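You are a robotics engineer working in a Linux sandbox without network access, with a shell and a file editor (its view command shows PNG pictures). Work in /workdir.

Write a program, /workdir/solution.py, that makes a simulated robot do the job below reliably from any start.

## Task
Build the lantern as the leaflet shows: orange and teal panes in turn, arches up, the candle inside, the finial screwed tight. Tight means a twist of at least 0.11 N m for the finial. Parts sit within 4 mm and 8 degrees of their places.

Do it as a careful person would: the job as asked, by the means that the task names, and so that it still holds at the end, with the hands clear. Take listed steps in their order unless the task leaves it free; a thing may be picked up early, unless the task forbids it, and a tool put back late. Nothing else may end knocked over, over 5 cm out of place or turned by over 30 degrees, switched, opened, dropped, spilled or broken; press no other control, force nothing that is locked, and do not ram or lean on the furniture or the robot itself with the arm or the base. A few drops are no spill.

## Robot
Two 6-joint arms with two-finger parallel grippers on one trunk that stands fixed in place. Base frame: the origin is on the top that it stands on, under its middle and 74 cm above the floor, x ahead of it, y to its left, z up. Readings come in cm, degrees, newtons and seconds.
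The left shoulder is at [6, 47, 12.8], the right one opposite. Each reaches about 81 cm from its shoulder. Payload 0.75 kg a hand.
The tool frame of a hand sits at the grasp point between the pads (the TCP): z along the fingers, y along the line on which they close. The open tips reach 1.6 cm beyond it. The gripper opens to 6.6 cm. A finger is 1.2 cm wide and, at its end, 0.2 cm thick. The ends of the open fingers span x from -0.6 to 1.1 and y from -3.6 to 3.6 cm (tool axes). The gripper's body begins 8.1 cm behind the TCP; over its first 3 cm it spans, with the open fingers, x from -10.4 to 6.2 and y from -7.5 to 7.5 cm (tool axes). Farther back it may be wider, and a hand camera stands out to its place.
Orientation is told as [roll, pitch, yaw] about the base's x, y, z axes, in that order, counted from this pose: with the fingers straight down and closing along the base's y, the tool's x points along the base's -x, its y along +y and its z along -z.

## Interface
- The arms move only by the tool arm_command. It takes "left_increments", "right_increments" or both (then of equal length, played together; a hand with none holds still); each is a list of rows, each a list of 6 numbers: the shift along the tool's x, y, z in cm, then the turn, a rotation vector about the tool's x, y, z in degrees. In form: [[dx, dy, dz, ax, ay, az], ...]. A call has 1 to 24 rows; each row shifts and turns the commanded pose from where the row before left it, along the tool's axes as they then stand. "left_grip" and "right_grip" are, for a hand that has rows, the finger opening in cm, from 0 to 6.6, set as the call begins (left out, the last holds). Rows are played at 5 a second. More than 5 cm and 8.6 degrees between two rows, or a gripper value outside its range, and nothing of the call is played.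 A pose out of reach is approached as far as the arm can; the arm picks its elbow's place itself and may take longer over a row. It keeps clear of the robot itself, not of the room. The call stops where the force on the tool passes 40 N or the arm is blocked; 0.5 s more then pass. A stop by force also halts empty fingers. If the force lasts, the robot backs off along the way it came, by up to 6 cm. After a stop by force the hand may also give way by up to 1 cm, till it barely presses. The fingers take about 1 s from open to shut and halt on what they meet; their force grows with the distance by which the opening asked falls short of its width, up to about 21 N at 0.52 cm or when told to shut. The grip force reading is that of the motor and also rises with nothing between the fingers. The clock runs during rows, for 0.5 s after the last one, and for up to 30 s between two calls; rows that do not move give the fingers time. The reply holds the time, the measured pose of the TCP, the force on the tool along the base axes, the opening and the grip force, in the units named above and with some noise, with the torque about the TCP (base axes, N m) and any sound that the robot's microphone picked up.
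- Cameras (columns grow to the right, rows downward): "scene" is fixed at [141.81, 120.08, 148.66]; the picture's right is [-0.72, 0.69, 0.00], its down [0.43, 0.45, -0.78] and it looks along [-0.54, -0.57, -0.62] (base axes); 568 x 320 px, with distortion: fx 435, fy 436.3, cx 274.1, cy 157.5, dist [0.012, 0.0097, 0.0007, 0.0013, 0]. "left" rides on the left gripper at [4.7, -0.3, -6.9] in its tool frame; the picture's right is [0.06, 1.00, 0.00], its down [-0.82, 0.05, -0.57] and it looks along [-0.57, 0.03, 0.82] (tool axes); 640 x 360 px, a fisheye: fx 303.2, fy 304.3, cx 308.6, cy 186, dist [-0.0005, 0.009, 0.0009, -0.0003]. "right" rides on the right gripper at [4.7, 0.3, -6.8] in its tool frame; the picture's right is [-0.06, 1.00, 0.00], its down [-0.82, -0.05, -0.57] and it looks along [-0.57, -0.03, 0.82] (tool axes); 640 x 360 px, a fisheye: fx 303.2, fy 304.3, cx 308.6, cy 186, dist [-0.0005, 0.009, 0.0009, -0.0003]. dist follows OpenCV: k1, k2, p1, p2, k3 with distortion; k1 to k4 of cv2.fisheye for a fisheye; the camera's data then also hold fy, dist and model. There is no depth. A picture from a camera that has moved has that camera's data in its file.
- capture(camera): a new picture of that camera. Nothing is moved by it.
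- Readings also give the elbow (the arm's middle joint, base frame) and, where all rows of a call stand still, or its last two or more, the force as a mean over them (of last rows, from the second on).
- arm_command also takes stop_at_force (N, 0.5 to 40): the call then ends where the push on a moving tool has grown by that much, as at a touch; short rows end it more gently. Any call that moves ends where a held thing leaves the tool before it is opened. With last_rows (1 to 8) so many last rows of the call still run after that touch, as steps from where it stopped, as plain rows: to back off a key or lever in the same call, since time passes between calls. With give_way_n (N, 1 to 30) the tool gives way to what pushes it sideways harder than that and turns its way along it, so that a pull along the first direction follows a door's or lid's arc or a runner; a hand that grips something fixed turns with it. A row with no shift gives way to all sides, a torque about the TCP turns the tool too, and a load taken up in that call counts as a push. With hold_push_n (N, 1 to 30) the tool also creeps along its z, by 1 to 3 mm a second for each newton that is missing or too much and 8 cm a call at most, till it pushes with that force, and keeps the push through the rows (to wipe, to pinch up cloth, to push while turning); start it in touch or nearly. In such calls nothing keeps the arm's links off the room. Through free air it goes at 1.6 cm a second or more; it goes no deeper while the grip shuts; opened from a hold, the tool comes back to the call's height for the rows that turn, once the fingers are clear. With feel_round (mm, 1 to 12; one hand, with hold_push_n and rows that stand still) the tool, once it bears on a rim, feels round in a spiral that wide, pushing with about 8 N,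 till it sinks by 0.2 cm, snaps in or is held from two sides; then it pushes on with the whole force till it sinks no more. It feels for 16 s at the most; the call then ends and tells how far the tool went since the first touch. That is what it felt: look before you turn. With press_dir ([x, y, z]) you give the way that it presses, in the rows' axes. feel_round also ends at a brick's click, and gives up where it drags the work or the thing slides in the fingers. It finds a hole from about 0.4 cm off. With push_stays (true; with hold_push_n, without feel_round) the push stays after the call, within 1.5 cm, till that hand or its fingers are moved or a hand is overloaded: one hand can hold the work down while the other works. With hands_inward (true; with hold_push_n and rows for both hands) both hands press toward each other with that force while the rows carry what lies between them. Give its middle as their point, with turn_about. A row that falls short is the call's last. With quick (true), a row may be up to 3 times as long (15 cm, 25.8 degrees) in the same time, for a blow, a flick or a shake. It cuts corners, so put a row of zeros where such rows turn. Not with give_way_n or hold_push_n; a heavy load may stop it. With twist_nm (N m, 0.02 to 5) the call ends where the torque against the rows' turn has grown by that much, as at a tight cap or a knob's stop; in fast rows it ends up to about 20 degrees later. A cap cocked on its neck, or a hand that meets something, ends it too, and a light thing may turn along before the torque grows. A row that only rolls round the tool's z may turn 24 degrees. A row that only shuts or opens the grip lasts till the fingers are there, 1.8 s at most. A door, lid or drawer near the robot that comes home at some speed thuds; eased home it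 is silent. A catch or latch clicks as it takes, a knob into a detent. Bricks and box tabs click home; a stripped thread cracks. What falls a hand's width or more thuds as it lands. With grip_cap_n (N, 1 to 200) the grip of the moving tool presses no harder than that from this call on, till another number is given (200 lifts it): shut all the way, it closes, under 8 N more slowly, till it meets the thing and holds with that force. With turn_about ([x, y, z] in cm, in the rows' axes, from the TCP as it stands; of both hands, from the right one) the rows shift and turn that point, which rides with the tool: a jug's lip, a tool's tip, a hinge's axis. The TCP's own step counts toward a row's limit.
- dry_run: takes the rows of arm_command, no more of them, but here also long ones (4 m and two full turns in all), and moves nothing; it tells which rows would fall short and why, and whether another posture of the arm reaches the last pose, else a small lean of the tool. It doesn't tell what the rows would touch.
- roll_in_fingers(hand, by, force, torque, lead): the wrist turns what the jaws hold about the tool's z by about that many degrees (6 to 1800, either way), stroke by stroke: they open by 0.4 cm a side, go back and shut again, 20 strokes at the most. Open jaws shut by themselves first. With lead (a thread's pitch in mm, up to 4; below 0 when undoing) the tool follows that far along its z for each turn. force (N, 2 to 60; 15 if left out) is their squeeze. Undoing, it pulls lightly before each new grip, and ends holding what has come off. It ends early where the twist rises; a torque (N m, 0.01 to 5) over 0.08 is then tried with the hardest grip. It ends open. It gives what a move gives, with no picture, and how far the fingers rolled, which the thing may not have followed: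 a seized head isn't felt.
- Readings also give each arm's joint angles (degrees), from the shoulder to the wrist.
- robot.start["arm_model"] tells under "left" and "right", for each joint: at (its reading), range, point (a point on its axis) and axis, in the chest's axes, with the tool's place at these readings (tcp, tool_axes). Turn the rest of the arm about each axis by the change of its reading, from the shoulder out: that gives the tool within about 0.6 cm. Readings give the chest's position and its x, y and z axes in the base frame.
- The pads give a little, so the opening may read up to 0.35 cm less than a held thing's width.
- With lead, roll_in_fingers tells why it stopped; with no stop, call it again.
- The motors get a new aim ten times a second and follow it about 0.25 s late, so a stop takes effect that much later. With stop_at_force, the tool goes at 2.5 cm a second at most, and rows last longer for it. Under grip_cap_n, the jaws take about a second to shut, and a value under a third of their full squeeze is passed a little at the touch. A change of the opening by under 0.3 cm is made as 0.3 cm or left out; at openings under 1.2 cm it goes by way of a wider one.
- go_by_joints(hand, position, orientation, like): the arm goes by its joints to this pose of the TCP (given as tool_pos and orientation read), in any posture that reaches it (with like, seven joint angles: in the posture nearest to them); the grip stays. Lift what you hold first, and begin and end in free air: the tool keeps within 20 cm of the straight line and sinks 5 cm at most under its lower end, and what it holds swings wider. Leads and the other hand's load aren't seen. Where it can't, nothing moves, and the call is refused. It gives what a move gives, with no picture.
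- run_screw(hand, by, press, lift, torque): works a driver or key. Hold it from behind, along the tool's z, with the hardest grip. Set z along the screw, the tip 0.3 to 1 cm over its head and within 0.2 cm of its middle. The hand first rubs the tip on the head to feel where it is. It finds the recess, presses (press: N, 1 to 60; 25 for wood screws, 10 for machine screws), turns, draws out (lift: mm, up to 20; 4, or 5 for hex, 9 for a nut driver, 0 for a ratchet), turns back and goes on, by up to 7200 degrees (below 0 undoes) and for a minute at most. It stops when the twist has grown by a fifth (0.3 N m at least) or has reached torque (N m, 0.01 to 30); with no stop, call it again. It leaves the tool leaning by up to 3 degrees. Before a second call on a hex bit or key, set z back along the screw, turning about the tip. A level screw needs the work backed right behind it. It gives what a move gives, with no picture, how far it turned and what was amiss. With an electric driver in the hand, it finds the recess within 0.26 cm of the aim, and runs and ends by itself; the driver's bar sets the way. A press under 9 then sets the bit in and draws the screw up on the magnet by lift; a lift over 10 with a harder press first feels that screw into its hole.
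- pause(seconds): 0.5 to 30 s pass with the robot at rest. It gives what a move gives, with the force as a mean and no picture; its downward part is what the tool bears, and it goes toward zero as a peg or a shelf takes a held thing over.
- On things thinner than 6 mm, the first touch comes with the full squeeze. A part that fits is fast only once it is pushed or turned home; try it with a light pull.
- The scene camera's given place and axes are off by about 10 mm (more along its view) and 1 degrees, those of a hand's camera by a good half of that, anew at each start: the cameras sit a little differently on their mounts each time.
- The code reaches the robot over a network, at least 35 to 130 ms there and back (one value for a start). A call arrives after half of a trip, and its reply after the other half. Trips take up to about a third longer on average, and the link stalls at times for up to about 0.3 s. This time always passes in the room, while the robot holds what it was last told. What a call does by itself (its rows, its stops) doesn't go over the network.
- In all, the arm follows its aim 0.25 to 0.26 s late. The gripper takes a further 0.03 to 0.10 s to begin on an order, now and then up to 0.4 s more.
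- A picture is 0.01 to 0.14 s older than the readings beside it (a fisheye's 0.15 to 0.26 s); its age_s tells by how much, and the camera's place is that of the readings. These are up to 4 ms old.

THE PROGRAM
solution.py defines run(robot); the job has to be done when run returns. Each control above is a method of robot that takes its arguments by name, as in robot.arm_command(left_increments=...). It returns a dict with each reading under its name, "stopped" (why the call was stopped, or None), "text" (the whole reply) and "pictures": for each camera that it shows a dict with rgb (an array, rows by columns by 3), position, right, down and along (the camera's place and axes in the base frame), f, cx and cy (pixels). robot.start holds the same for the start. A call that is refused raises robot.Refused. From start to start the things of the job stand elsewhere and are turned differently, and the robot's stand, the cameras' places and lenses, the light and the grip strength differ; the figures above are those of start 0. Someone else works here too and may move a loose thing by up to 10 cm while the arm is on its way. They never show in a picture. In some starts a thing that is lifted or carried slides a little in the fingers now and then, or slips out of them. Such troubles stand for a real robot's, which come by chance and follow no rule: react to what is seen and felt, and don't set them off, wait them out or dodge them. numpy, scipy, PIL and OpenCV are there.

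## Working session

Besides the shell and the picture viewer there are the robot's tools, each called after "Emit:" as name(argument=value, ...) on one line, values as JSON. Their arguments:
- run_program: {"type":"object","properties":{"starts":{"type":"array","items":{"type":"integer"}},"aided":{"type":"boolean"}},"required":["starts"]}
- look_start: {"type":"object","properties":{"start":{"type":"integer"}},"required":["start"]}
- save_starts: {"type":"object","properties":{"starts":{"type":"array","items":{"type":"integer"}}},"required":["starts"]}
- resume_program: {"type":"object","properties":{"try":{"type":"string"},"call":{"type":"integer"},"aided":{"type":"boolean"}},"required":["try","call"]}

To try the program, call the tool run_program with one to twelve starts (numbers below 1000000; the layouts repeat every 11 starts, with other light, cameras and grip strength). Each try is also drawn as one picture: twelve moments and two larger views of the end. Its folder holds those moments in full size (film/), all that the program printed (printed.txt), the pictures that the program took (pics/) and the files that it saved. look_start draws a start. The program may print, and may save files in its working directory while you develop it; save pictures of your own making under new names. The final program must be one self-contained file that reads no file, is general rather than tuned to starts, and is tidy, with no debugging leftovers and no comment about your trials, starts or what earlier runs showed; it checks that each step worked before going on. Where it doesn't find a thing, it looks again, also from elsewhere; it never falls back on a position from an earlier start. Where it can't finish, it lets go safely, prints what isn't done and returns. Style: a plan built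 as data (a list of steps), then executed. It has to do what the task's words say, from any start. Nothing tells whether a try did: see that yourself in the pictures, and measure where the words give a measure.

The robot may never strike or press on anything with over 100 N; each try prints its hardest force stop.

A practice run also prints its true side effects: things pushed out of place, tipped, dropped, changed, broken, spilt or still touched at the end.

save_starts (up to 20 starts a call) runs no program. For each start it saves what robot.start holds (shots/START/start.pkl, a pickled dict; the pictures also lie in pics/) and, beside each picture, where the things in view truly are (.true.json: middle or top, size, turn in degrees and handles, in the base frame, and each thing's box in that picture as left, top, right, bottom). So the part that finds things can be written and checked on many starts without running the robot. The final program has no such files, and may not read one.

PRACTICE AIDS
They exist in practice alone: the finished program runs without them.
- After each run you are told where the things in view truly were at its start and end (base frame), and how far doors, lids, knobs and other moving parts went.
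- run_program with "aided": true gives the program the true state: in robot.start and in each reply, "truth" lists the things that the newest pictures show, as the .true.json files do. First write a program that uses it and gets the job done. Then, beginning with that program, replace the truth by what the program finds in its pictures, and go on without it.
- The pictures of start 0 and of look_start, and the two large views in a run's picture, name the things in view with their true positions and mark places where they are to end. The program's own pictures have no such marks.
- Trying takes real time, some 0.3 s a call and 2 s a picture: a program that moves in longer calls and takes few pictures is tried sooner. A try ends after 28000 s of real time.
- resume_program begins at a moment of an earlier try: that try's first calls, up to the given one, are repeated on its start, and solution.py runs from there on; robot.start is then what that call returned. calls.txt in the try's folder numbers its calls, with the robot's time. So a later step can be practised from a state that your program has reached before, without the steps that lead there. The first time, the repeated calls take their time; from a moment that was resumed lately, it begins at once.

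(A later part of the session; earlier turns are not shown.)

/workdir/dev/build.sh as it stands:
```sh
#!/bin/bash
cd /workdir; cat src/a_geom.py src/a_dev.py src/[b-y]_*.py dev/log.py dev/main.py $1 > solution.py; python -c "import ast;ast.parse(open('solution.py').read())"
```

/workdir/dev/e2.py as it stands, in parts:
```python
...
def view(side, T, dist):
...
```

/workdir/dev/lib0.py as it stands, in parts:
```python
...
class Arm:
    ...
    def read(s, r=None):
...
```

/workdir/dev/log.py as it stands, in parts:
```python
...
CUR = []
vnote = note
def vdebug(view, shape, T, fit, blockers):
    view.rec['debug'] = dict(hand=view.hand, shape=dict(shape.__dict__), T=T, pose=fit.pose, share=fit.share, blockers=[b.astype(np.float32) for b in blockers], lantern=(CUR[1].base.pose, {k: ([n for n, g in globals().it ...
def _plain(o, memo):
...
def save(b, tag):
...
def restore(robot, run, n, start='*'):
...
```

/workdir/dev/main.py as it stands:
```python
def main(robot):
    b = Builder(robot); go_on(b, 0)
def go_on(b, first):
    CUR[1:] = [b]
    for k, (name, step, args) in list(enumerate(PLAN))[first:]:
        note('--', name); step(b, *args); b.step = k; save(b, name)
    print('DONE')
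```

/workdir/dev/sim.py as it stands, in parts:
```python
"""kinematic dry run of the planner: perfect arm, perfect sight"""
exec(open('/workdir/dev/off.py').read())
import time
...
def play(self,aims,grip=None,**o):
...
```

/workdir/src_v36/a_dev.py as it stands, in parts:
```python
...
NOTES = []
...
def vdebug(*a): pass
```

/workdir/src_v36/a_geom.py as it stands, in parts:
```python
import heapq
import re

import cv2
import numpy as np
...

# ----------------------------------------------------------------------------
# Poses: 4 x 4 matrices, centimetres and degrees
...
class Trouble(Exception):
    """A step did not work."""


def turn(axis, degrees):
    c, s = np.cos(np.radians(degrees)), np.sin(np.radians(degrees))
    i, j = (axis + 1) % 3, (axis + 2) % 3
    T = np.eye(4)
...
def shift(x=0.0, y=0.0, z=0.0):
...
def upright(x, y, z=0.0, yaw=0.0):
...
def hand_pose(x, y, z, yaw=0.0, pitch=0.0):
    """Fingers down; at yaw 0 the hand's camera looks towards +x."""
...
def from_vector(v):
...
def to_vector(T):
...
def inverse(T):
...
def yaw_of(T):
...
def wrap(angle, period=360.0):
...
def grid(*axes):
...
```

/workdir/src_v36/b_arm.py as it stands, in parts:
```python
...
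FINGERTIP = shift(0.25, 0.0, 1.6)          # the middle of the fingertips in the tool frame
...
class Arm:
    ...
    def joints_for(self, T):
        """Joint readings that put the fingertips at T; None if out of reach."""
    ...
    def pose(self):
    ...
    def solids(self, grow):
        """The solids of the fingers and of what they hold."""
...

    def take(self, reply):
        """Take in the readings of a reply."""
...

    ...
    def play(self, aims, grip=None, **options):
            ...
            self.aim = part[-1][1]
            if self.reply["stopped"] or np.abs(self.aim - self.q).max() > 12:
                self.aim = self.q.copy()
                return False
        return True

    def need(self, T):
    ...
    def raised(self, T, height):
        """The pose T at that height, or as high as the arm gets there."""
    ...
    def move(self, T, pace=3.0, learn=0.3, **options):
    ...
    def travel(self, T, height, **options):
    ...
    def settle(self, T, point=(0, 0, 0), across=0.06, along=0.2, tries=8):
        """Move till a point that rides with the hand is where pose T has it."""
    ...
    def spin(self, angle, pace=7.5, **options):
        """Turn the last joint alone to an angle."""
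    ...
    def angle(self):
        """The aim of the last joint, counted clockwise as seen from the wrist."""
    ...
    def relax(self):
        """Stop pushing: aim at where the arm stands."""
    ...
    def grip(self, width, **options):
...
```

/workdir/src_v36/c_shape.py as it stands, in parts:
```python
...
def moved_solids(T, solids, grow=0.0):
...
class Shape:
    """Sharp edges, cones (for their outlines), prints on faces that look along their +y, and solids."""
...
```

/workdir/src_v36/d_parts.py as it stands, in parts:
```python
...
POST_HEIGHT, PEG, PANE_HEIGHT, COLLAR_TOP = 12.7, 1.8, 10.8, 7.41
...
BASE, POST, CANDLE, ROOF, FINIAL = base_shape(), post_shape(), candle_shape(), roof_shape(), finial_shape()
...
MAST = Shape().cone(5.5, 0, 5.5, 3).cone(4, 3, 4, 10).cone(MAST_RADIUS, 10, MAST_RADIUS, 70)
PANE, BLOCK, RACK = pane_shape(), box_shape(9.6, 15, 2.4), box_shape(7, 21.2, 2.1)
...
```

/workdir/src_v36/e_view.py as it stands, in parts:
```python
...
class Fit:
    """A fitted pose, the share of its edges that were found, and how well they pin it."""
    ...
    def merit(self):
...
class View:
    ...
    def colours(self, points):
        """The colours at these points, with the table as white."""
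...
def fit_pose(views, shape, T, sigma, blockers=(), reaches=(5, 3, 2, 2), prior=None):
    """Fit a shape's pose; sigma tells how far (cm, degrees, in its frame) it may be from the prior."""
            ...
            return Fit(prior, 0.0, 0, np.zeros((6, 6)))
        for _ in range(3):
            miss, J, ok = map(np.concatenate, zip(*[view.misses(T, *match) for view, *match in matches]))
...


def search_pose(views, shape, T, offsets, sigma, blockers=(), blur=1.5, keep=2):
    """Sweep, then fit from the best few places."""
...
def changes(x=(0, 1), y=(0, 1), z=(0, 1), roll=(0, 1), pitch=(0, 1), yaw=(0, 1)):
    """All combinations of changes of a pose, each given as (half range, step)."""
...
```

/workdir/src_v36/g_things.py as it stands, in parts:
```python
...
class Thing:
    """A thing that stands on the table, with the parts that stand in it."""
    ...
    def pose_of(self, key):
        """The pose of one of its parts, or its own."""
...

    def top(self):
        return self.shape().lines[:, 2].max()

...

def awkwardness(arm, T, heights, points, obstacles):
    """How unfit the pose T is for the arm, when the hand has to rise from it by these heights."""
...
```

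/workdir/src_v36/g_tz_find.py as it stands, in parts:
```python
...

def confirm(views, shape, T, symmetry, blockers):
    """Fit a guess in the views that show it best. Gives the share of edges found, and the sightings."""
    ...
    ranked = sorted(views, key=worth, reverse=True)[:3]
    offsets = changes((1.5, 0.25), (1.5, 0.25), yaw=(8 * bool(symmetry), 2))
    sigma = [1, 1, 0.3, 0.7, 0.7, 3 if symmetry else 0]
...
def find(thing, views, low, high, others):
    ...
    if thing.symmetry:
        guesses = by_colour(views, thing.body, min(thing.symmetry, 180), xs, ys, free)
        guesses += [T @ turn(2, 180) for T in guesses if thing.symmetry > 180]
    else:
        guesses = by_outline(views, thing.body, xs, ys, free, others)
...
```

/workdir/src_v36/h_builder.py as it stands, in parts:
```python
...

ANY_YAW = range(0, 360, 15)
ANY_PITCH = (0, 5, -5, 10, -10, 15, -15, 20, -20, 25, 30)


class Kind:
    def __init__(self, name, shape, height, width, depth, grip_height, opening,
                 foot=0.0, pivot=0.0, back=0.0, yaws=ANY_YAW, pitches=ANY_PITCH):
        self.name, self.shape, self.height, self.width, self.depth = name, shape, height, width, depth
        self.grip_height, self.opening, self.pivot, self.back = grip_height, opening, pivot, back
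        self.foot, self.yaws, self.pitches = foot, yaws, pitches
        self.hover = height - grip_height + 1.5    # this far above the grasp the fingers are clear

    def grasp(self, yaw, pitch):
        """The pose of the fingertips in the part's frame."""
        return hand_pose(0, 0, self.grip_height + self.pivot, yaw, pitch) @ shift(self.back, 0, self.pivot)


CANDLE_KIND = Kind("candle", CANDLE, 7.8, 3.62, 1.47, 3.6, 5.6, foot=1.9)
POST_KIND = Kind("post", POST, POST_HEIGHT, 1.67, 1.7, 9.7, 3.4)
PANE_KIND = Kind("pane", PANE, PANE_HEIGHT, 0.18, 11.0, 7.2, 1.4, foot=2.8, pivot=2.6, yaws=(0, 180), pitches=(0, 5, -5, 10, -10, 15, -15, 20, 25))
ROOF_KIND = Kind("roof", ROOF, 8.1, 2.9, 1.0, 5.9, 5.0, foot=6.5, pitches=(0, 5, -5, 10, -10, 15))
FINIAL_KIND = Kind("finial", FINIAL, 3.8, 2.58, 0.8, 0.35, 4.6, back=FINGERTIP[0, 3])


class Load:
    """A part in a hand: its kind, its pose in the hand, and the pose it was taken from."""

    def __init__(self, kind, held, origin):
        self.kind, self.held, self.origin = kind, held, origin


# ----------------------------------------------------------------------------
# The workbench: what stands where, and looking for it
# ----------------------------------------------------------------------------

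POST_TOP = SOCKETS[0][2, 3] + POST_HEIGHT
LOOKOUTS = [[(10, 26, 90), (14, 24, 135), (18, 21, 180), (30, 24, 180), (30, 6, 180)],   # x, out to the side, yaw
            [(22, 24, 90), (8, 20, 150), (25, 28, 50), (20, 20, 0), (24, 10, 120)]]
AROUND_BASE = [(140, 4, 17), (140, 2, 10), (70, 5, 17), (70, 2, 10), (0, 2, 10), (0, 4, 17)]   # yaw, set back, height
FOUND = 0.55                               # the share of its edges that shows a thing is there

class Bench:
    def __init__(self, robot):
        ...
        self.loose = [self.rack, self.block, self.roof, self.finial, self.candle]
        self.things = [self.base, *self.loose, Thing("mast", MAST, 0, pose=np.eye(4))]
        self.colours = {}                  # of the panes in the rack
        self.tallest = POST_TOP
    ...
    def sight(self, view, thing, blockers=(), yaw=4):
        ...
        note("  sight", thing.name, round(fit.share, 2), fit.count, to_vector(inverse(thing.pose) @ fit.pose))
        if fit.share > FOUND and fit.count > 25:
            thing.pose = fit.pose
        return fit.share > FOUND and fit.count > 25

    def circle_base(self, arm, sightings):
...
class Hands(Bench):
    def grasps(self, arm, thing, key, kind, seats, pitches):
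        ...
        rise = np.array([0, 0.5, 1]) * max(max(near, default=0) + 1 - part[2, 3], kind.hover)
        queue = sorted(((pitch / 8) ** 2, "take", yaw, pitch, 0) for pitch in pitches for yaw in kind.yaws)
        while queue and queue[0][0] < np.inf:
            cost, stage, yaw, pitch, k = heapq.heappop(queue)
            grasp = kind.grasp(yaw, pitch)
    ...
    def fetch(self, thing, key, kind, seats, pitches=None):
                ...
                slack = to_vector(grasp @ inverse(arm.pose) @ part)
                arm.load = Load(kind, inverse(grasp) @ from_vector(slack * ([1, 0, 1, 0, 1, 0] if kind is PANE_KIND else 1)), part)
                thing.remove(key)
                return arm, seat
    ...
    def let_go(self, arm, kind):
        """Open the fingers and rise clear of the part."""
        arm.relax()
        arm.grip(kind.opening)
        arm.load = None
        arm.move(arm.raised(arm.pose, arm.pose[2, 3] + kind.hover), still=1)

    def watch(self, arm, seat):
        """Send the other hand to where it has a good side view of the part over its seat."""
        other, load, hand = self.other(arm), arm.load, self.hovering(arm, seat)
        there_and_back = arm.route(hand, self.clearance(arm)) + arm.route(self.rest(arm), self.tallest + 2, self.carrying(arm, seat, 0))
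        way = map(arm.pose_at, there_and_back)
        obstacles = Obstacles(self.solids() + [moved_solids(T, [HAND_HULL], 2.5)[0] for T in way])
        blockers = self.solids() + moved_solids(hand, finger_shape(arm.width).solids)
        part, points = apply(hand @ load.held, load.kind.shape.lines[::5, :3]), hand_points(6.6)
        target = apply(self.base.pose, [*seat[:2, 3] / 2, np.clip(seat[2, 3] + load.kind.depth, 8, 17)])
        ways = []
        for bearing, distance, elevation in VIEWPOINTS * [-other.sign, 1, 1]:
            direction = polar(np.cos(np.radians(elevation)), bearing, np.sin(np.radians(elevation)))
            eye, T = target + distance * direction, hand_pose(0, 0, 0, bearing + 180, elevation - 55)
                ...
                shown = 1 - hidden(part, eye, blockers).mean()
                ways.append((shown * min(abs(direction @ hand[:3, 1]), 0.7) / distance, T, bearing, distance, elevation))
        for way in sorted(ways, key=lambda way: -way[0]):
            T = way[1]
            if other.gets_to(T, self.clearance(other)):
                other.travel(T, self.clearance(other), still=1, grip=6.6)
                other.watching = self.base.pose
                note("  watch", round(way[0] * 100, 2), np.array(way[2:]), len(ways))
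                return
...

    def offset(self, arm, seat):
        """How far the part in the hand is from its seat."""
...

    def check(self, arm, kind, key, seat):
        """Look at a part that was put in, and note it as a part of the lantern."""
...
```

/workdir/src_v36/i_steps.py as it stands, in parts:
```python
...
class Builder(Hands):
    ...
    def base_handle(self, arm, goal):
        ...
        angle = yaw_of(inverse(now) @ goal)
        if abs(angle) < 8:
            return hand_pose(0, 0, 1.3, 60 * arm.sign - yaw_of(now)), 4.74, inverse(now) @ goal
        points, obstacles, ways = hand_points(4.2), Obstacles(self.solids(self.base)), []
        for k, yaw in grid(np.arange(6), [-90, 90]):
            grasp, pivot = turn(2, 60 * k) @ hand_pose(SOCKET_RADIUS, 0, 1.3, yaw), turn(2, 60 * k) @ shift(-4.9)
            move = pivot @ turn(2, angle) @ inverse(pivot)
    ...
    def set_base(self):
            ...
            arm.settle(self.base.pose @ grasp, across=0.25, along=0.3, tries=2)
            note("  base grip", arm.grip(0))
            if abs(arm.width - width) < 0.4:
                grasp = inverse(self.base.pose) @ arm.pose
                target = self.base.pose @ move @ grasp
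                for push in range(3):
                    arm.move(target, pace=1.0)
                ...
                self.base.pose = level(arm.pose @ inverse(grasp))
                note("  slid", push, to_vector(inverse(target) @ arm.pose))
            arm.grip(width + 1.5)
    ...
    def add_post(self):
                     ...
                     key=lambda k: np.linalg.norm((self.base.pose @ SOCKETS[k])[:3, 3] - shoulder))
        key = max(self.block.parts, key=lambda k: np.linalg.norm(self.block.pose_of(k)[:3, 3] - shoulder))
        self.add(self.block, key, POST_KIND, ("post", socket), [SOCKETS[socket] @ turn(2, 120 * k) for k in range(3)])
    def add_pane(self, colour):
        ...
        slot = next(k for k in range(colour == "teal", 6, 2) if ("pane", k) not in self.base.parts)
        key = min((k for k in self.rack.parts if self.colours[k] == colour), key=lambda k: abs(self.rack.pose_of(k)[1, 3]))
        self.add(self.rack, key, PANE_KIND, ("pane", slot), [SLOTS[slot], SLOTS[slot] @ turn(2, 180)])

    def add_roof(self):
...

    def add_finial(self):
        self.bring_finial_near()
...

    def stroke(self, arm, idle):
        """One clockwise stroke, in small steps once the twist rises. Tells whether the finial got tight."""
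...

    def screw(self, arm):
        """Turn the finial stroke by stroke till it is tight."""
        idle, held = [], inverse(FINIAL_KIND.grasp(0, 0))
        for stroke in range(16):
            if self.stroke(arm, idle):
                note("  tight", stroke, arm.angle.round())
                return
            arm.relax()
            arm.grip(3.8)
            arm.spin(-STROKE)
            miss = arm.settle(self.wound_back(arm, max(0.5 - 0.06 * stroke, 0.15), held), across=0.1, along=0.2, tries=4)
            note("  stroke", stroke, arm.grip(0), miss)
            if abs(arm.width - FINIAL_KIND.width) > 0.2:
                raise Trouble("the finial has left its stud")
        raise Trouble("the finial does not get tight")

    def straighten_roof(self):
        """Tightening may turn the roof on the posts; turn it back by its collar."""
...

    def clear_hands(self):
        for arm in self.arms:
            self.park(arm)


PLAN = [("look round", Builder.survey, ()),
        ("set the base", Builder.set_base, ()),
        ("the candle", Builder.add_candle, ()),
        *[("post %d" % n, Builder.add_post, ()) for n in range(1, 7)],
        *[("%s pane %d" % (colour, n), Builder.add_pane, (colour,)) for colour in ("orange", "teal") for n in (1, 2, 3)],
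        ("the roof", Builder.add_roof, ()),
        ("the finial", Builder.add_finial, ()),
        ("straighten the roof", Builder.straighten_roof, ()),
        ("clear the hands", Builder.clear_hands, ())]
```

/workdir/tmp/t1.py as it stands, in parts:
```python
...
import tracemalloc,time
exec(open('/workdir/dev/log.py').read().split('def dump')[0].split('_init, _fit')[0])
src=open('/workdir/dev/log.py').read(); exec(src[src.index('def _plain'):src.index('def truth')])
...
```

```bash
cd /workdir
python - <<'E'
import re
def sub(path, old, new, n=1):
    s=open(path).read(); assert s.count(old)>=1, (path, old); assert n!=1 or s.count(old)==1, (path, old, s.count(old)); open(path,'w').write(s.replace(old,new))
open('/workdir/dev/ed.py','w').write('''def sub(path, old, new):
    path = '/workdir/src/' + path; s = open(path).read(); assert s.count(old) == 1, (path, old, s.count(old)); open(path, 'w').write(s.replace(old, new))
def between(path, first, last, new):
    """replace from first up to (not including) last"""
    path = '/workdir/src/' + path; s = open(path).read(); i = s.index(first); j = s.index(last, i + 1) if last else len(s); open(path, 'w').write(s[:i] + new + s[j:])
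''')
import sys; sys.path.insert(0,'/workdir/dev')
from ed import sub, between
sub('a_geom.py','''    """A step did not work."""
''','''    """A step did not work."""


class Dropped(Trouble):
    """A part has left the fingers."""
''')
sub('a_geom.py','import re\n','import re\nfrom contextlib import suppress\n')
sub('b_arm.py','''            if self.reply["stopped"] or np.abs(self.aim - self.q).max() > 12:
                self.aim = self.q.copy()
                return False
        return True
''','''            stopped = self.reply["stopped"] or np.abs(self.aim - self.q).max() > 12
            if stopped:
                self.aim = self.q.copy()
            if self.load and self.width < self.load.kind.width / 3:
                load, self.load = self.load, None
                raise Dropped("the %s slipped out of the fingers" % load.kind.name)
            if stopped:
                return False
        return True
''')
sub('g_things.py','''    def top(self):''','''    def restore(self, key, shape, pose):
        if key is None:
            self.pose = pose
        else:
            self.parts[key] = shape, inverse(self.pose) @ pose

    def top(self):''')
between('h_builder.py','class Load:','# ------','''class Load:
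    """A part in a hand: its kind, its pose in the hand, and where it was taken from."""

    def __init__(self, kind, held, thing, key, origin):
        self.kind, self.held, self.thing, self.key, self.origin = kind, held, thing, key, origin

    def returned(self):
        self.thing.restore(self.key, self.kind.shape, self.origin)


''')
sub('h_builder.py','''                arm.load = Load(kind, inverse(grasp) @ from_vector(slack * ([1, 0, 1, 0, 1, 0] if kind is PANE_KIND else 1)), part)
''','''                held = inverse(grasp) @ from_vector(slack * ([1, 0, 1, 0, 1, 0] if kind is PANE_KIND else 1))
                arm.load = Load(kind, held, thing, key, part)
''')
sub('h_builder.py','''        arm.relax()
        arm.grip(kind.opening)
        arm.load = None
        arm.move(arm.raised(arm.pose, arm.pose[2, 3] + kind.hover), still=1)
''','''        arm.load = None
        arm.relax()
        arm.grip(kind.opening)
        arm.move(arm.raised(arm.pose, arm.pose[2, 3] + kind.hover), still=1)

    def put_back(self, arm):
        """Return the part in the hand to where it was taken from."""
        load = arm.load
        T = load.origin @ inverse(load.held)
        self.go(arm, shift(z=3) @ T)
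        arm.settle(shift(z=2.1) @ T, load.held[:3, 3], tries=5)
        arm.move(T, pace=0.6, still=1)
        self.let_go(arm, load.kind)
        load.returned()
''')
E
grep -n "def side_view" -A14 src/h_builder.py | head -5
```

```text
330:    def side_view(self, arm):
331-        """A picture by the watching hand, placed so that it shows the lantern where this arm has it."""
332-        other = self.other(arm)
333-        view, shape = self.look(other), self.base.shape()
334-        blockers, sigma = self.solids(self.base, grow=0.1) + arm.solids(0.2), [1, 1, 0.5, 0.5, 0.5, 2]
```

```bash
cd /workdir && python - <<'E'
import sys; sys.path.insert(0,'/workdir/dev')
from ed import sub, between
sub('a_geom.py','''    """A part has left the fingers."""
''','''    """A part has left the fingers and is not where it belongs."""

    def __init__(self, load):
        super().__init__("the %s was dropped" % load.kind.name)
        self.load = load
''')
sub('b_arm.py','''raise Dropped("the %s slipped out of the fingers" % load.kind.name)''','raise Dropped(load)')
between('h_builder.py','    def side_view(self, arm):','    def offset(self','''    def anchor(self, view, blockers, guess=None):
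        """Place a view so that it shows the lantern where the bench has it. Gives the lantern as it was seen."""
        shape, blockers = self.base.shape(), self.solids(self.base, grow=0.1) + blockers
        sigma, offsets = [1, 1, 0.5, 0.5, 0.5, 2], changes((1.2, 0.15), (1.2, 0.15), (0.6, 0.15))
        fit = fit_pose([view], shape, self.base.pose if guess is None else guess, sigma, blockers, prior=self.base.pose)
        if guess is None or fit.share < 0.6:
            fit = max(fit, search_pose([view], shape, self.base.pose, offsets, sigma, blockers, keep=1), key=Fit.merit)
        note("  anchor", round(fit.share, 2), fit.count, to_vector(inverse(self.base.pose) @ fit.pose))
        view.locate(self.base.pose @ inverse(fit.pose))
        return fit

    def both_views(self, arm, kind, part):
        """A picture by the working hand, which sets the lantern's pose, and one by the watching hand.

        Gives none if the lantern is not where it was. A part at the given pose hides some of it.
        """
        other, own, blockers = self.other(arm), self.look(arm), moved_solids(part, kind.shape.solids, 0.2)
        if kind is not ROOF_KIND and not self.sight(own, self.base, blockers):
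            return []
        side = self.look(other)
        fit = self.anchor(side, blockers + moved_solids(np.eye(4), own.fingers, 0.1), other.watching)
        other.watching = fit.pose
        return [own, side] if fit.share > 0.45 else []

    def see_load(self, arm):
        """Measure the lantern and the part in the hand, which may have slid or swung between the pads."""
        load = arm.load
        views = self.both_views(arm, load.kind, arm.pose @ load.held)
        if not views:
            return False
        pivot = PADS @ turn(1, np.degrees(np.arctan2(load.held[0, 2], load.held[2, 2])))
        shape, T = Shape().add(load.kind.shape, inverse(pivot) @ load.held), arm.pose @ pivot
        blockers, sigma = self.solids() + views[0].fingers, [0.3, 0.05, 0.3, 0.5, 2, 1 if load.kind is PANE_KIND else 3]
        near = fit_pose(views, shape, T, sigma, blockers)
        fit = max(near, search_pose(views, shape, T, SLIDES, sigma, blockers), key=lambda f: f.merit() * (1.06 if f is near else 1))
        note("  held", round(fit.share, 2), fit.count, to_vector(inverse(T) @ fit.pose), "near %.2f" % near.share)
        vdebug(views, shape, T, fit, blockers)
        if fit.share > 0.4:
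            load.held = inverse(arm.pose) @ fit.pose @ inverse(pivot) @ load.held
        return fit.share > 0.4

''')
sub('h_builder.py','other.watching = self.base.pose\n','other.watching = None\n')
between('h_builder.py','    def check(self, arm',None,'''    def sits(self, views, kind, seat):
        """Tell whether these views show a part on a seat."""
        T, blockers = self.base.pose @ seat, self.solids(grow=0.03) + [s for view in views[:1] for s in view.fingers]
        fit = search_pose(views, kind.shape, T, changes(z=(1.5, 0.1)), [0.1, 0.1, 0.3, 1, 1, 3], blockers)
        miss = to_vector(inverse(T) @ fit.pose)
        note("  check", round(fit.share, 2), fit.count, miss)
        vdebug(views, kind.shape, T, fit, blockers)
        return fit.share > 0.5 and np.abs(miss[:3]).max() < 0.4

    def check(self, arm, kind, seat):
        """Tell whether a part that was let go sits on its seat; in doubt, look from more places."""
        part = self.base.pose @ seat
        views = self.both_views(arm, kind, part)
        for arm in self.arms:
            if views and self.sits(views, kind, seat):
                return True
            views = [view for view in self.look_round(arm, OVER_LANTERN)
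                     if self.anchor(view, moved_solids(part, kind.shape.solids, 0.2)).share > 0.5]
        return bool(views) and self.sits(views, kind, seat)

    def add(self, thing, key, kind, name, seats):
        """Take a part, put it on one of the seats of the lantern and check it."""
        arm, seat = self.fetch(thing, key, kind, seats)
        load = arm.load
        with suppress(Dropped):
            self.insert(arm, seat)
        self.let_go(arm, kind)
        if not self.check(arm, kind, seat):
            raise Dropped(load)
        self.base.parts[name] = kind.shape, seat
        self.park(arm)


''')
sub('h_builder.py','''AROUND_BASE =''','''OVER_LANTERN = [(14, 24, 135), (18, 21, 180), (28, 18, 180)]
AROUND_BASE =''')
E
sed -n '/def solids(self, grow)/,/^$/p' src/b_arm.py; grep -n "arm.solids" src/*.py
```

```text
    def solids(self, grow):
        """The solids of the fingers and of what they hold."""
        held = moved_solids(self.load.held, self.load.kind.shape.solids) if self.load else []
        return moved_solids(self.pose, finger_shape(self.width).solids + held, grow)
```

```bash
cd /workdir && python - <<'E'
import sys; sys.path.insert(0,'/workdir/dev')
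from ed import sub, between
between('b_arm.py','    def solids(self, grow):','    def take(self','')
sub('g_tz_find.py','''        guesses += [T @ turn(2, 180) for T in guesses if thing.symmetry > 180]
''','''        if thing.pose is not None:         # of turns that look alike, the one that it had
            turns = [yaw_of(inverse(T) @ thing.pose) for T in guesses]
            guesses = [T @ turn(2, a - wrap(a, min(thing.symmetry, 180))) for T, a in zip(guesses, turns)]
        guesses += [T @ turn(2, 180) for T in guesses if thing.symmetry > 180]
''')
sub('h_builder.py','''        if fit.share > FOUND and fit.count > 25:
            thing.pose = fit.pose
        return fit.share > FOUND and fit.count > 25
''','''        found = fit.count > 25 and fit.share > FOUND - 0.1 * (fit.count > 150)
        if found:
            thing.pose = fit.pose
        return found
''')
sub('h_builder.py','''ways.append((shown * min(abs(direction @ hand[:3, 1]), 0.7) / distance, T, bearing, distance, elevation))
        for way in sorted(ways, key=lambda way: -way[0]):
            T = way[1]
''','''ways.append((shown * min(abs(direction @ hand[:3, 1]), 0.7) / distance, T))
        for _, T in sorted(ways, key=lambda way: -way[0]):
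''')
sub('h_builder.py','''note("  watch", round(way[0] * 100, 2), np.array(way[2:]), len(ways))''','''note("  watch", round(_ * 100, 2), T[:3, 3].round(), len(ways))''')
sub('i_steps.py','''            note("  base grip", arm.grip(0))
            if abs(arm.width - width) < 0.4:''','''            if abs(arm.grip(0) - width) < 0.4:''')
sub('i_steps.py','for push in range(3):','for _ in range(3):')
sub('i_steps.py','note("  slid", push,','note("  slid", _,')
between('i_steps.py','    def add_finial(self):','    def stroke(self','''    def set_on_stud(self, arm, seat):
        for count, nudge in enumerate(NUDGES):
            self.line_up(arm, seat, nudge, count == 0)
            self.sink(arm, seat @ shift(*nudge), 0.5)
            self.see_load(arm)
            miss = self.offset(arm, seat)
            note("  on stud", miss)
            if np.hypot(*miss[:2]) < 0.15 and miss[2] < 0.85 and np.hypot(*miss[3:5]) < 3.5:
                return
            arm.move(self.hovering(arm, seat), pace=1.2, still=1)
        raise Trouble("the finial does not go onto its stud")

    def add_finial(self):
        self.bring_finial_near()
        arm, _ = self.fetch(self.finial, None, FINIAL_KIND, FINIAL_SEATS, [0])
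        load, seat = arm.load, inverse(self.base.pose) @ self.wound_back(arm, 0, arm.load.held) @ arm.load.held
        self.set_on_stud(arm, seat)
        arm.load, self.tallest = None, seat[2, 3] + FINIAL_KIND.height + 0.6
        tight = self.screw(arm)
        self.let_go(arm, FINIAL_KIND)
        if not (self.check(arm, FINIAL_KIND, seat) and tight):
            raise Dropped(load)
        self.base.parts["finial"] = FINIAL, seat
        self.park(arm)

''')
between('i_steps.py','    def screw(self','    def straighten_roof','''    def screw(self, arm):
        """Turn the finial stroke by stroke. Tells whether it got tight."""
        idle, held = [], inverse(FINIAL_KIND.grasp(0, 0))
        for stroke in range(16):
            if self.stroke(arm, idle):
                note("  tight", stroke, arm.angle.round())
                return True
            arm.relax()
            arm.grip(3.8)
            arm.spin(-STROKE)
            arm.settle(self.wound_back(arm, max(0.5 - 0.06 * stroke, 0.15), held), across=0.1, along=0.2, tries=4)
            if abs(arm.grip(0) - FINIAL_KIND.width) > 0.4:
                break
            note("  stroke", stroke, arm.width)
        return False

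''')
E
grep -h "  stroke" runs/03[456]*/notes.txt | awk '{print $4}' | sort | uniq -c; grep -h "finial width\|width 2.[3-7]" runs/03[456]*/notes.txt | awk '{print $3}' | sort | uniq -c
```

```text
      3 2.43
      3 2.45
      1 2.46
      1 2.47
      3 2.5
      1 2.51
      2 2.52
      1 2.53
      1 2.54
      3 2.55
      2 2.56
      9 2.58
      4 2.59
     10 2.6
      5 2.62
      1 2.43
      2 2.44
      1 2.5
      2 2.58
      1 2.59
      1 2.6
      2 2.62
```

```bash
cd /workdir && python - <<'E'
import sys; sys.path.insert(0,'/workdir/dev')
from ed import sub, between
between('h_builder.py','ANY_YAW =','class Load:','''ANY_YAW = range(0, 360, 15)
ANY_PITCH = (0, 5, -5, 10, -10, 15, -15, 20, -20, 25, 30)
ASLANT = (40, -40, 50, -50)


@dataclass
class Kind:
    name: str
    shape: Shape
    height: float
    width: float                           # as the fingers read it
    depth: float                           # how deep it is put into its seat
    grip_height: float
    opening: float
    foot: float = 0.0                      # half the width of its foot
    tips: tuple = (0.0, 0.0)               # how far the fingertips go beside and beyond the grip height
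    drop: float = 0.0                      # how high over its seat it is let go
    yaws: tuple = ANY_YAW
    pitches: tuple = ANY_PITCH

    @property
    def hover(self):
        """This far above the grasp the fingers are clear."""
        return self.height - self.grip_height + 1.5

    def grasp(self, yaw, pitch):
        """The pose of the fingertips in the part's frame."""
        beside, beyond = self.tips
        return hand_pose(0, 0, self.grip_height + beyond, yaw, pitch) @ shift(beside, 0, beyond)


CANDLE_KIND = Kind("candle", CANDLE, 7.8, 3.62, 1.47, 2.8, 5.6, foot=1.9)
POST_KIND = Kind("post", POST, POST_HEIGHT, 1.67, 1.7, 9.7, 3.4)
PANE_KIND = Kind("pane", PANE, PANE_HEIGHT, 0.18, 11.0, 7.2, 1.4, foot=2.8, tips=(0, 2.6), yaws=(0, 180), pitches=ANY_PITCH[:-1])
ROOF_KIND = Kind("roof", ROOF, 8.1, 2.9, 1.0, 5.9, 5.0, foot=6.5, pitches=ANY_PITCH[:6])
FINIAL_KIND = Kind("finial", FINIAL, 3.8, 2.55, 0.8, 0.35, 4.6, tips=(FINGERTIP[0, 3], 0))

# A post or pane that has fallen over: how it is held then, and the ways it may lie
FALLEN = {"post": (replace(POST_KIND, grip_height=8.5, tips=(0, 0.6), pitches=ASLANT),
                   [shift(z=0.88) @ turn(1, 90) @ upright(0, 0, -POST_HEIGHT / 2, roll) for roll in (0, 30, 60, 90)]),
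          "pane": (replace(PANE_KIND, width=5.55, opening=6.6, grip_height=9.7, tips=(0, 0), depth=8.8, drop=2.2,
                           yaws=(90, 270), pitches=ASLANT),
                   [shift(z=0.135) @ turn(0, 90) @ shift(z=-PANE_HEIGHT / 2)])}


''')
sub('a_geom.py','from contextlib import suppress\n','from contextlib import suppress\nfrom dataclasses import dataclass, replace\n')
E
grep -n "is POST_KIND\|is PANE_KIND\|\.pivot\|\.back\b" src/*.py dev/sim.py; cat dev/sim.py
```

```text
src/h_builder.py:272:        offsets = changes(yaw=(60 * (kind is POST_KIND), 6))
src/h_builder.py:274:        sigma = [0.03, 0.1, 0.02, 1, 0.1, 2] if kind is PANE_KIND else [0.1, 0.1, 0.05, 1, 1, 4]
src/h_builder.py:303:                held = inverse(grasp) @ from_vector(slack * ([1, 0, 1, 0, 1, 0] if kind is PANE_KIND else 1))
src/h_builder.py:384:        blockers, sigma = self.solids() + views[0].fingers, [0.3, 0.05, 0.3, 0.5, 2, 1 if load.kind is PANE_KIND else 3]
"""kinematic dry run of the planner: perfect arm, perfect sight"""
exec(open('/workdir/dev/off.py').read())
import time
LAY={}; V=len(sys.argv)>2
for st in range(110,121):
    L=pickle.load(open('/workdir/runs/028_start%d/log.pkl'%st,'rb')); tr={}
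    for t in L['start']['truth']+[t for r in L['views'] for t in r['truth'] or []]: tr[t['name'], round(t['centre'][0]), round(t['centre'][1])] = t
    tr=list(tr.values()); g=lambda n:[t for t in tr if n in t['name']]; P=lambda n:upright(*np.mean([t['centre'][:2] for t in g(n)],0),0,g(n)[0]['yaw'])
    LAY[st%11]=dict(start=L['start'],base=P('lantern base'),candle=P('candle'),finial=P('finial'),roof=P('roof'),block=P('lantern post'),rack=P(' pane'))
class Sim(Builder):
    def look(s,arm): arm.hand=arm.pose; return arm
    def sight(s,*a,**k): return True
    def see_part(s,v,thing,key,kind): s.kind=kind; s.ex=(thing,key); return thing.pose_of(key)
    def see_load(s,*a): return True
    def side_view(s,arm): return arm
    def check(s,arm,kind,key,seat): s.base.parts[key]=kind.shape,seat
    def screw(s,*a): pass
    def straighten_roof(s): pass
    def locate(s,*a): return True
def play(self,aims,grip=None,**o):
    b=self.b
    if grip is not None: self.width=grip if grip else (b.kind.width if b.kind else self.width-1.5)
    obs=Obstacles(b.solids(*b.ex) if b.ex[1] in b.ex[0].parts or b.ex[1] is None else b.solids()); hp=hand_points(self.width); other=b.arms[self is b.arms[0]]
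    for aim in aims:
        for q in np.linspace(self.q,aim,3)[1:]:
            P=self.pose_at(q); b.gap=min(b.gap,obs.gaps(apply(P,hp)).min()) if b.kind else b.gap; b.lean[self.sign>0]=max(b.lean[self.sign>0],self.lean(q))
            if V and b.kind and obs.gaps(apply(P,hp)).min()<-0.25: print('   hand',b.step,P[:3,3].round(1),apply(P,hp)[obs.gaps(apply(P,hp)).argmin()].round(1),obs.gaps(apply(P,hp)).min().round(1))
            if V and self.load and np.linalg.norm((P-self.pose)[:2,3])>0.3:
                pts=apply(P@self.load.held,self.load.kind.shape.lines[::3,:3]); g=obs.gaps(pts)
                if g.min()<0.3: print('   load',b.step,P[:3,3].round(1),pts[g.argmin()].round(1),g.min().round(1))
            if self.load and np.linalg.norm((P-self.pose)[:2,3])>0.3: b.lgap=min(b.lgap,obs.gaps(apply(P@self.load.held,self.load.kind.shape.lines[::3,:3])).min())
            g=Obstacles(moved_solids(other.pose,[HAND_HULL])).gaps(apply(P,hp)).min(); b.agap=min(b.agap,g)
            if V and g<2.5: print('   arms',b.step,self.side,self.load is not None,P[:3,3].round(1),other.pose[:3,3].round(1),g.round(1))
        self.q=self.aim=aim.copy()
    self.reply={'stopped':None}; return True
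Arm.play=play; Arm.gets_to=lambda *a: True
def simulate(k,lay,verbose=False):
    global note
    out=[]; note=lambda *a:out.append(a)
    b=Sim(FakeRobot(lay['start'])); b.kind=None; b.ex=(Thing('',MAST,0),None); b.lean=[0,0]; b.agap=99; b.gap=b.lgap=9
    for n in ('base','candle','finial','roof','block','rack'): getattr(b,n).pose=lay[n].copy()
    for a in b.arms: a.b=b
    b.colours={i:'orange' if r<3 else 'teal' for r,i in enumerate(sorted(range(6),key=lambda i:abs(b.rack.pose_of(i)[1,3])))}
    for a in sorted(b.arms,key=lambda a:-abs(a.pose[1,3])): b.park(a)
    for a in b.arms:
        for l in LOOKOUTS: b.look_round(a,l)
    line='%s survey lean %.1f'%(k,max(b.lean))
    for a in b.arms: a.room=MOST_ROOM if -a.sign*lay['start']['pictures']['scene']['position'][1]>70 else 10 if (a is b.arm_for(b.rack))!=(k==7) else 13.5
    line+=' room%s'%[a.room for a in b.arms]; t0=time.time()
    for name,f,args in PLAN[1:]:
        b.gap=b.lgap=9; out.clear(); b.step=name
        try: getattr(b,f.__name__)(*args)
        except Trouble as e: import traceback; line+=' TROUBLE %s %s'%(name,[(f.name,f.lineno) for f in traceback.extract_tb(e.__traceback__)][2:]); break
        G=[o for o in out if o[0]=='  grasp']
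        if name=='set the base': line+=' base%s'%np.r_[b.base.pose[:2,3],wrap(yaw_of(b.base.pose)-yaw_of(lay['base']))].round(1)
        elif G: line+=' %s%s:%.0f/p%d'%(name.split()[-1][0] if name[:3]=='the' else name[0],'*'*(len(G)-1),G[-1][1],G[-1][2])+('!h%.1f'%b.gap if b.gap<0.25 else '')+('!l%.1f'%b.lgap if b.lgap<0.3 else '')+''.join('<%.1f>'%o[1] for o in out if o[0]=='  watch')
    print(line,'lean',np.round(b.lean,1),'arms %.0f'%b.agap,'%.0fs'%(time.time()-t0),flush=True)
if __name__=='__main__':
    for k in eval(sys.argv[1]): simulate(k,LAY[k])
```

```bash
cd /workdir && python - <<'E'
import sys; sys.path.insert(0,'/workdir/dev')
from ed import sub, between
s=open('/workdir/src/h_builder.py').read()
s=s.replace('kind is POST_KIND','kind.shape is POST').replace('kind is PANE_KIND','kind.shape is PANE')
open('/workdir/src/h_builder.py','w').write(s)
sub('g_tz_find.py','by_colour(views, thing.body, min','by_colour(views, thing.shape(), min')
sub('h_builder.py','''        queue = sorted(((pitch / 8) ** 2, "take", yaw, pitch, 0) for pitch in pitches for yaw in kind.yaws)
''','''        queue = sorted(((pitch / 8) ** 2, "take", yaw, pitch, 0) for pitch in pitches for yaw in kind.yaws
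                       if from_above(part @ kind.grasp(yaw, pitch)))
''')
sub('g_things.py','''def awkwardness(''','''def from_above(T):
    """Whether the fingers of a hand at T point downward and close level."""
    return T[2, 2] < -0.6 and abs(T[2, 1]) < 0.135


def awkwardness(''')
between('h_builder.py','    def add(self, thing',None,'''    def add(self, thing, key, kind, name, seats):
        """Take a part, put it on one of the seats of the lantern and check it."""
        if self.fallen.parts:
            thing, key, kind = self.fallen, 0, FALLEN[kind.name][0]
        arm, release = self.fetch(thing, key, kind, [seat @ shift(z=kind.drop) for seat in seats])
        load, seat = arm.load, release @ shift(z=-kind.drop)
        with suppress(Dropped):
            self.insert(arm, release)
        self.let_go(arm, kind)
        if not self.check(arm, kind, seat):
            raise Dropped(load)
        self.base.parts[name] = kind.shape, seat
        self.park(arm)

    def shown_by(self, views, load):
        """Tell whether some views show a dropped part: in its holder, or standing or lying on the table."""
        shape = load.kind.shape
        if load.key is None:
            return self.locate(load.thing, views)
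        if load.thing is not self.fallen and confirm(views, shape, load.origin, 120, self.solids(grow=0.05), 0.5)[0] > 0.65:
            load.returned()
            return True
        for way in FALLEN[load.kind.name][1]:
            self.fallen.pose, self.fallen.parts = None, {0: (shape, way)}
            if self.locate(self.fallen, views):
                return True
        self.fallen.parts = {}
        return False

    def track_down(self, load):
        for lookouts in LOOKOUTS:
            for arm in self.arms if load.origin[1, 3] > 0 else self.arms[::-1]:
                if self.shown_by(self.look_round(arm, lookouts), load):
                    return
        raise Trouble("the %s was dropped and is nowhere to be taken from" % load.kind.name)


''')
sub('h_builder.py','''        self.things = [self.base, *self.loose, Thing("mast", MAST, 0, pose=np.eye(4))]
''','''        self.fallen = Thing("fallen part", Shape(), 360)
        self.things = [self.base, *self.loose, self.fallen, Thing("mast", MAST, 0, pose=np.eye(4))]
''')
sub('g_things.py','return self.shape().lines[:, 2].max()','return self.shape().lines[:, 2].max(initial=0)')
sub('g_tz_find.py','def confirm(views, shape, T, symmetry, blockers):','def confirm(views, shape, T, symmetry, blockers, within=1.5):')
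sub('g_tz_find.py','changes((1.5, 0.25), (1.5, 0.25), yaw=(8','changes((within, 0.25), (within, 0.25), yaw=(8')
sub('i_steps.py','''key=lambda k: np.linalg.norm(self.block.pose_of(k)[:3, 3] - shoulder))''','''key=lambda k: np.linalg.norm(self.block.pose_of(k)[:3, 3] - shoulder), default=None)''')
sub('i_steps.py','''        key = min((k for k in self.rack.parts if self.colours[k] == colour), key=lambda k: abs(self.rack.pose_of(k)[1, 3]))
''','''        key = min((k for k in self.rack.parts if self.colours[k] == colour),
                  key=lambda k: abs(self.rack.pose_of(k)[1, 3]), default=None)
''')
between('i_steps.py','    def clear_hands(self):',None,'''    def clear_hands(self):
        for arm in self.arms:
            self.park(arm)

    def empty_hands(self):
        for arm in self.arms:
            if arm.load:
                self.put_back(arm)

    def perform(self, step, arguments):
        """Do a step; if it fails, get its part back onto the table and try again."""
        for tries_left in (3, 2, 1, 0):
            try:
                return step(self, *arguments)
            except Trouble as trouble:
                note("  TROUBLE", trouble)
                if not tries_left:
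                    raise
                self.empty_hands()
                if isinstance(trouble, Dropped):
                    self.track_down(trouble.load)

    def give_up(self):
        """Let go safely, and take the hands away."""
        for action in (self.empty_hands, self.clear_hands):
            with suppress(Trouble, self.robot.Refused):
                action()


PLAN = [("look round", Builder.survey, ()),
        ("set the base", Builder.set_base, ()),
        ("the candle", Builder.add_candle, ()),
        *[("post %d" % n, Builder.add_post, ()) for n in range(1, 7)],
        *[("%s pane %d" % (colour, n), Builder.add_pane, (colour,)) for colour in ("orange", "teal") for n in (1, 2, 3)],
        ("the roof", Builder.add_roof, ()),
        ("the finial", Builder.add_finial, ()),
        ("straighten the roof", Builder.straighten_roof, ()),
        ("clear the hands", Builder.clear_hands, ())]


def run(robot):
    builder = Builder(robot)
    for done, (_, step, arguments) in enumerate(PLAN):
        try:
            builder.perform(step, arguments)
        except (Trouble, robot.Refused) as trouble:
            builder.give_up()
            print("Stopped: %s. Not done: %s." % (trouble, ", ".join(name for name, _, _ in PLAN[done:])))
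            return
    print("The lantern is built.")
''')
s=open('/workdir/dev/log.py').read()
s=s.replace("def vdebug(view, shape, T, fit, blockers):\n    view.rec","def vdebug(views, shape, T, fit, blockers):\n  for view in views: view.rec")
open('/workdir/dev/log.py','w').write(s)
open('/workdir/dev/main.py','w').write('''def main(robot):
    b = Builder(robot); go_on(b, 0)
def go_on(b, first):
    CUR[1:] = [b]
    for k, (name, step, args) in list(enumerate(PLAN))[first:]:
        note('--', name)
        try: b.perform(step, args)
        except Trouble: note(traceback.format_exc()); b.give_up(); raise
        b.step = k; save(b, name)
    print('DONE', [n for n in NOTES if 'TROUBLE' in n or 'STOPPED' in n and 'torque' not in n])
''')
E
sed -n '/def set_base/,/def add_candle/p' src/i_steps.py
```

```text
    def set_base(self):
        """Slide the base to where both arms reach it."""
        for attempt in range(5):
            goal = self.base_goal()
            if goal is None:
                return
            arm = self.arm_for(self.base)
            grasp, width, move = self.base_handle(arm, goal)
            self.go(arm, shift(z=7) @ self.base.pose @ grasp, still=1, grip=width + 1.5)
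            if not self.sight(self.look(arm), self.base):
                self.seek(self.base)
                continue
            arm.settle(shift(z=2) @ self.base.pose @ grasp, across=0.15, along=0.5, tries=2)
            arm.settle(self.base.pose @ grasp, across=0.25, along=0.3, tries=2)
            if abs(arm.grip(0) - width) < 0.4:
                grasp = inverse(self.base.pose) @ arm.pose
                target = self.base.pose @ move @ grasp
                for _ in range(3):
                    arm.move(target, pace=1.0)
                    if np.linalg.norm((target - arm.pose)[:2, 3]) < 0.4:
                        break
                arm.relax()
                self.base.pose = level(arm.pose @ inverse(grasp))
                note("  slid", _, to_vector(inverse(target) @ arm.pose))
            arm.grip(width + 1.5)
            arm.move(shift(z=7) @ arm.pose, still=1)
            if not self.sight(self.look(arm), self.base, yaw=12):
                self.seek(self.base)

    def add_candle(self):
```

```bash
cd /workdir && python - <<'E'
import sys; sys.path.insert(0,'/workdir/dev')
from ed import sub, between
sub('a_geom.py','"the %s was dropped" %','"the %s has left the hand and is not in its place" %')
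sub('h_builder.py','"the %s was dropped and is nowhere to be taken from"','"the %s is not seen in its place, nor where it can be taken from"')
sub('i_steps.py','''                self.put_back(arm)

    def perform''','''                self.put_back(arm)
            elif arm.reply[arm.side + "_grip_force"] > 10:
                arm.relax()
                arm.grip(min(arm.width + 1.2, 6.6))

    def perform''')
sub('i_steps.py','''        if abs(angle) < 8:
            return hand_pose(0, 0, 1.3, 60 * arm.sign - yaw_of(now)), 4.74, inverse(now) @ goal
        points, obstacles, ways = hand_points(4.2), Obstacles(self.solids(self.base)), []
        for k, yaw in grid(np.arange(6), [-90, 90]):
''','''        ring = hand_pose(0, 0, 1.3, 60 * arm.sign - yaw_of(now)), 4.74, inverse(now) @ goal @ turn(2, -angle * (abs(angle) >= 8))
        points, obstacles, ways = hand_points(4.2), Obstacles(self.solids(self.base)), [(100, *ring)]
        for k, yaw in grid(np.arange(6), [-90, 90]) if abs(angle) >= 8 else ():
''')
E
cat > dev/inject.py <<'E'
# fault injection (dev only): open the fingers on purpose to practise the recovery
INJ = {'the candle': 1.0, 'post 1': 14, 'post 2': 'home', 'post 4': 5, 'orange pane 1': 14, 'teal pane 1': 4, 'the roof': 3}
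_insert = Hands.insert
def insert(self, arm, seat):
    step = [n for n in NOTES if '--' in n[:6]][-1].split('-- ')[1]
    h = INJ.pop(step, None)
    if h is None: return _insert(self, arm, seat)
    load = arm.load; self.watch(arm, seat)
    if h == 'home': arm.move(shift(z=0.8) @ arm.pose)
    else:
        spots = grid(np.arange(2, 31), -arm.sign * np.arange(8, 42), [1.0]); spots = spots[np.hypot(*(spots - arm.shoulder)[:, :2].T) > 25]
        T = load.origin @ inverse(load.held)
        poses = [shift(*(s - load.origin[:3, 3])[:2], h) @ T for s in spots]
        ok = np.array([arm.joints_for(P) is not None and arm.joints_for(arm.raised(P, 24)) is not None for P in poses])
        room = Obstacles(self.solids()).gaps(spots) * ok
        note('  INJECT', spots[room.argmax()], room.max())
        arm.travel(poses[room.argmax()], self.clearance(arm))
    arm.grip(min(load.kind.opening + 1, 6.6)); arm.play([arm.aim] * 5); arm.move(arm.raised(arm.pose, arm.pose[2, 3] + load.kind.hover + 2)); arm.grip(0)
Hands.insert = insert
E
dev/build.sh dev/inject.py; sed -i 's/    def side_view(s,arm): return arm\n//; s/def check(s,arm,kind,key,seat): .*/def check(s,*a): return True/; s/def screw(s,\*a): pass/def screw(s,*a): return True/' dev/sim.py; python dev/sim.py "[0,3,6]"
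```

```text
0 survey lean 9.5 room[10, 13.5] base[17.2  0.7 -0. ] c:0/p0<1.9> p:2/p5<1.6> p:0/p-5<1.7> p:1/p5<1.5> p:0/p0<1.7> p:0/p0<2.0> p:0/p0<1.8> o:4/p-5!l0.1<2.4> o:7/p-10<2.0> o:3/p0!l0.0<2.4> t:3/p0<2.0> t:7/p10!l0.0<2.2> t:0/p0<2.5> r*:0/p5<2.2> f*:0/p0<1.4> lean [10.2 13.8] arms 4 13s
3 survey lean 9.5 room[13.5, 23.0] base[17.  -1.5 -6. ] c:0/p0<2.0> p:3/p-10<1.9> p:1/p-5<1.7> p:1/p5<1.7> p:0/p5<1.7> p:4/p15!l-0.2<1.3> p:4/p15<1.8> o:4/p-5!l0.1<2.4> o:7/p-10<2.1> o:3/p0<2.1> t:3/p0!l0.0<2.1> t:5/p-5!l0.0<2.1> t:1/p0!l0.1<2.5> r*:0/p0<2.6> f*:1/p0<1.8> lean [13.2 20.1] arms 3 14s
6 survey lean 9.5 room[10, 13.5] base[16.4 -0.6 27.2] c:1/p5<1.8> p:1/p0<1.7> p:0/p0<1.7> p:1/p5<1.5> p:0/p0<1.7> p:0/p0<1.9> p:0/p5<1.7> o:7/p5<2.5> o:10/p15<2.2> o:3/p0!l0.0<2.4> t:5/p0<2.0> t:10/p15!l0.0<2.3> t:4/p15!l0.1<2.4> r*:1/p5<2.6> f*:0/p0!h0.0<1.3> lean [ 9.9 13.7] arms 3 15s
```

```bash
cd /workdir && sed -i 's/ @ turn(2, -angle \* (abs(angle) >= 8))/ @ turn(2, -angle)/' src/i_steps.py && dev/build.sh dev/inject.py
```

```text
(no output)
```

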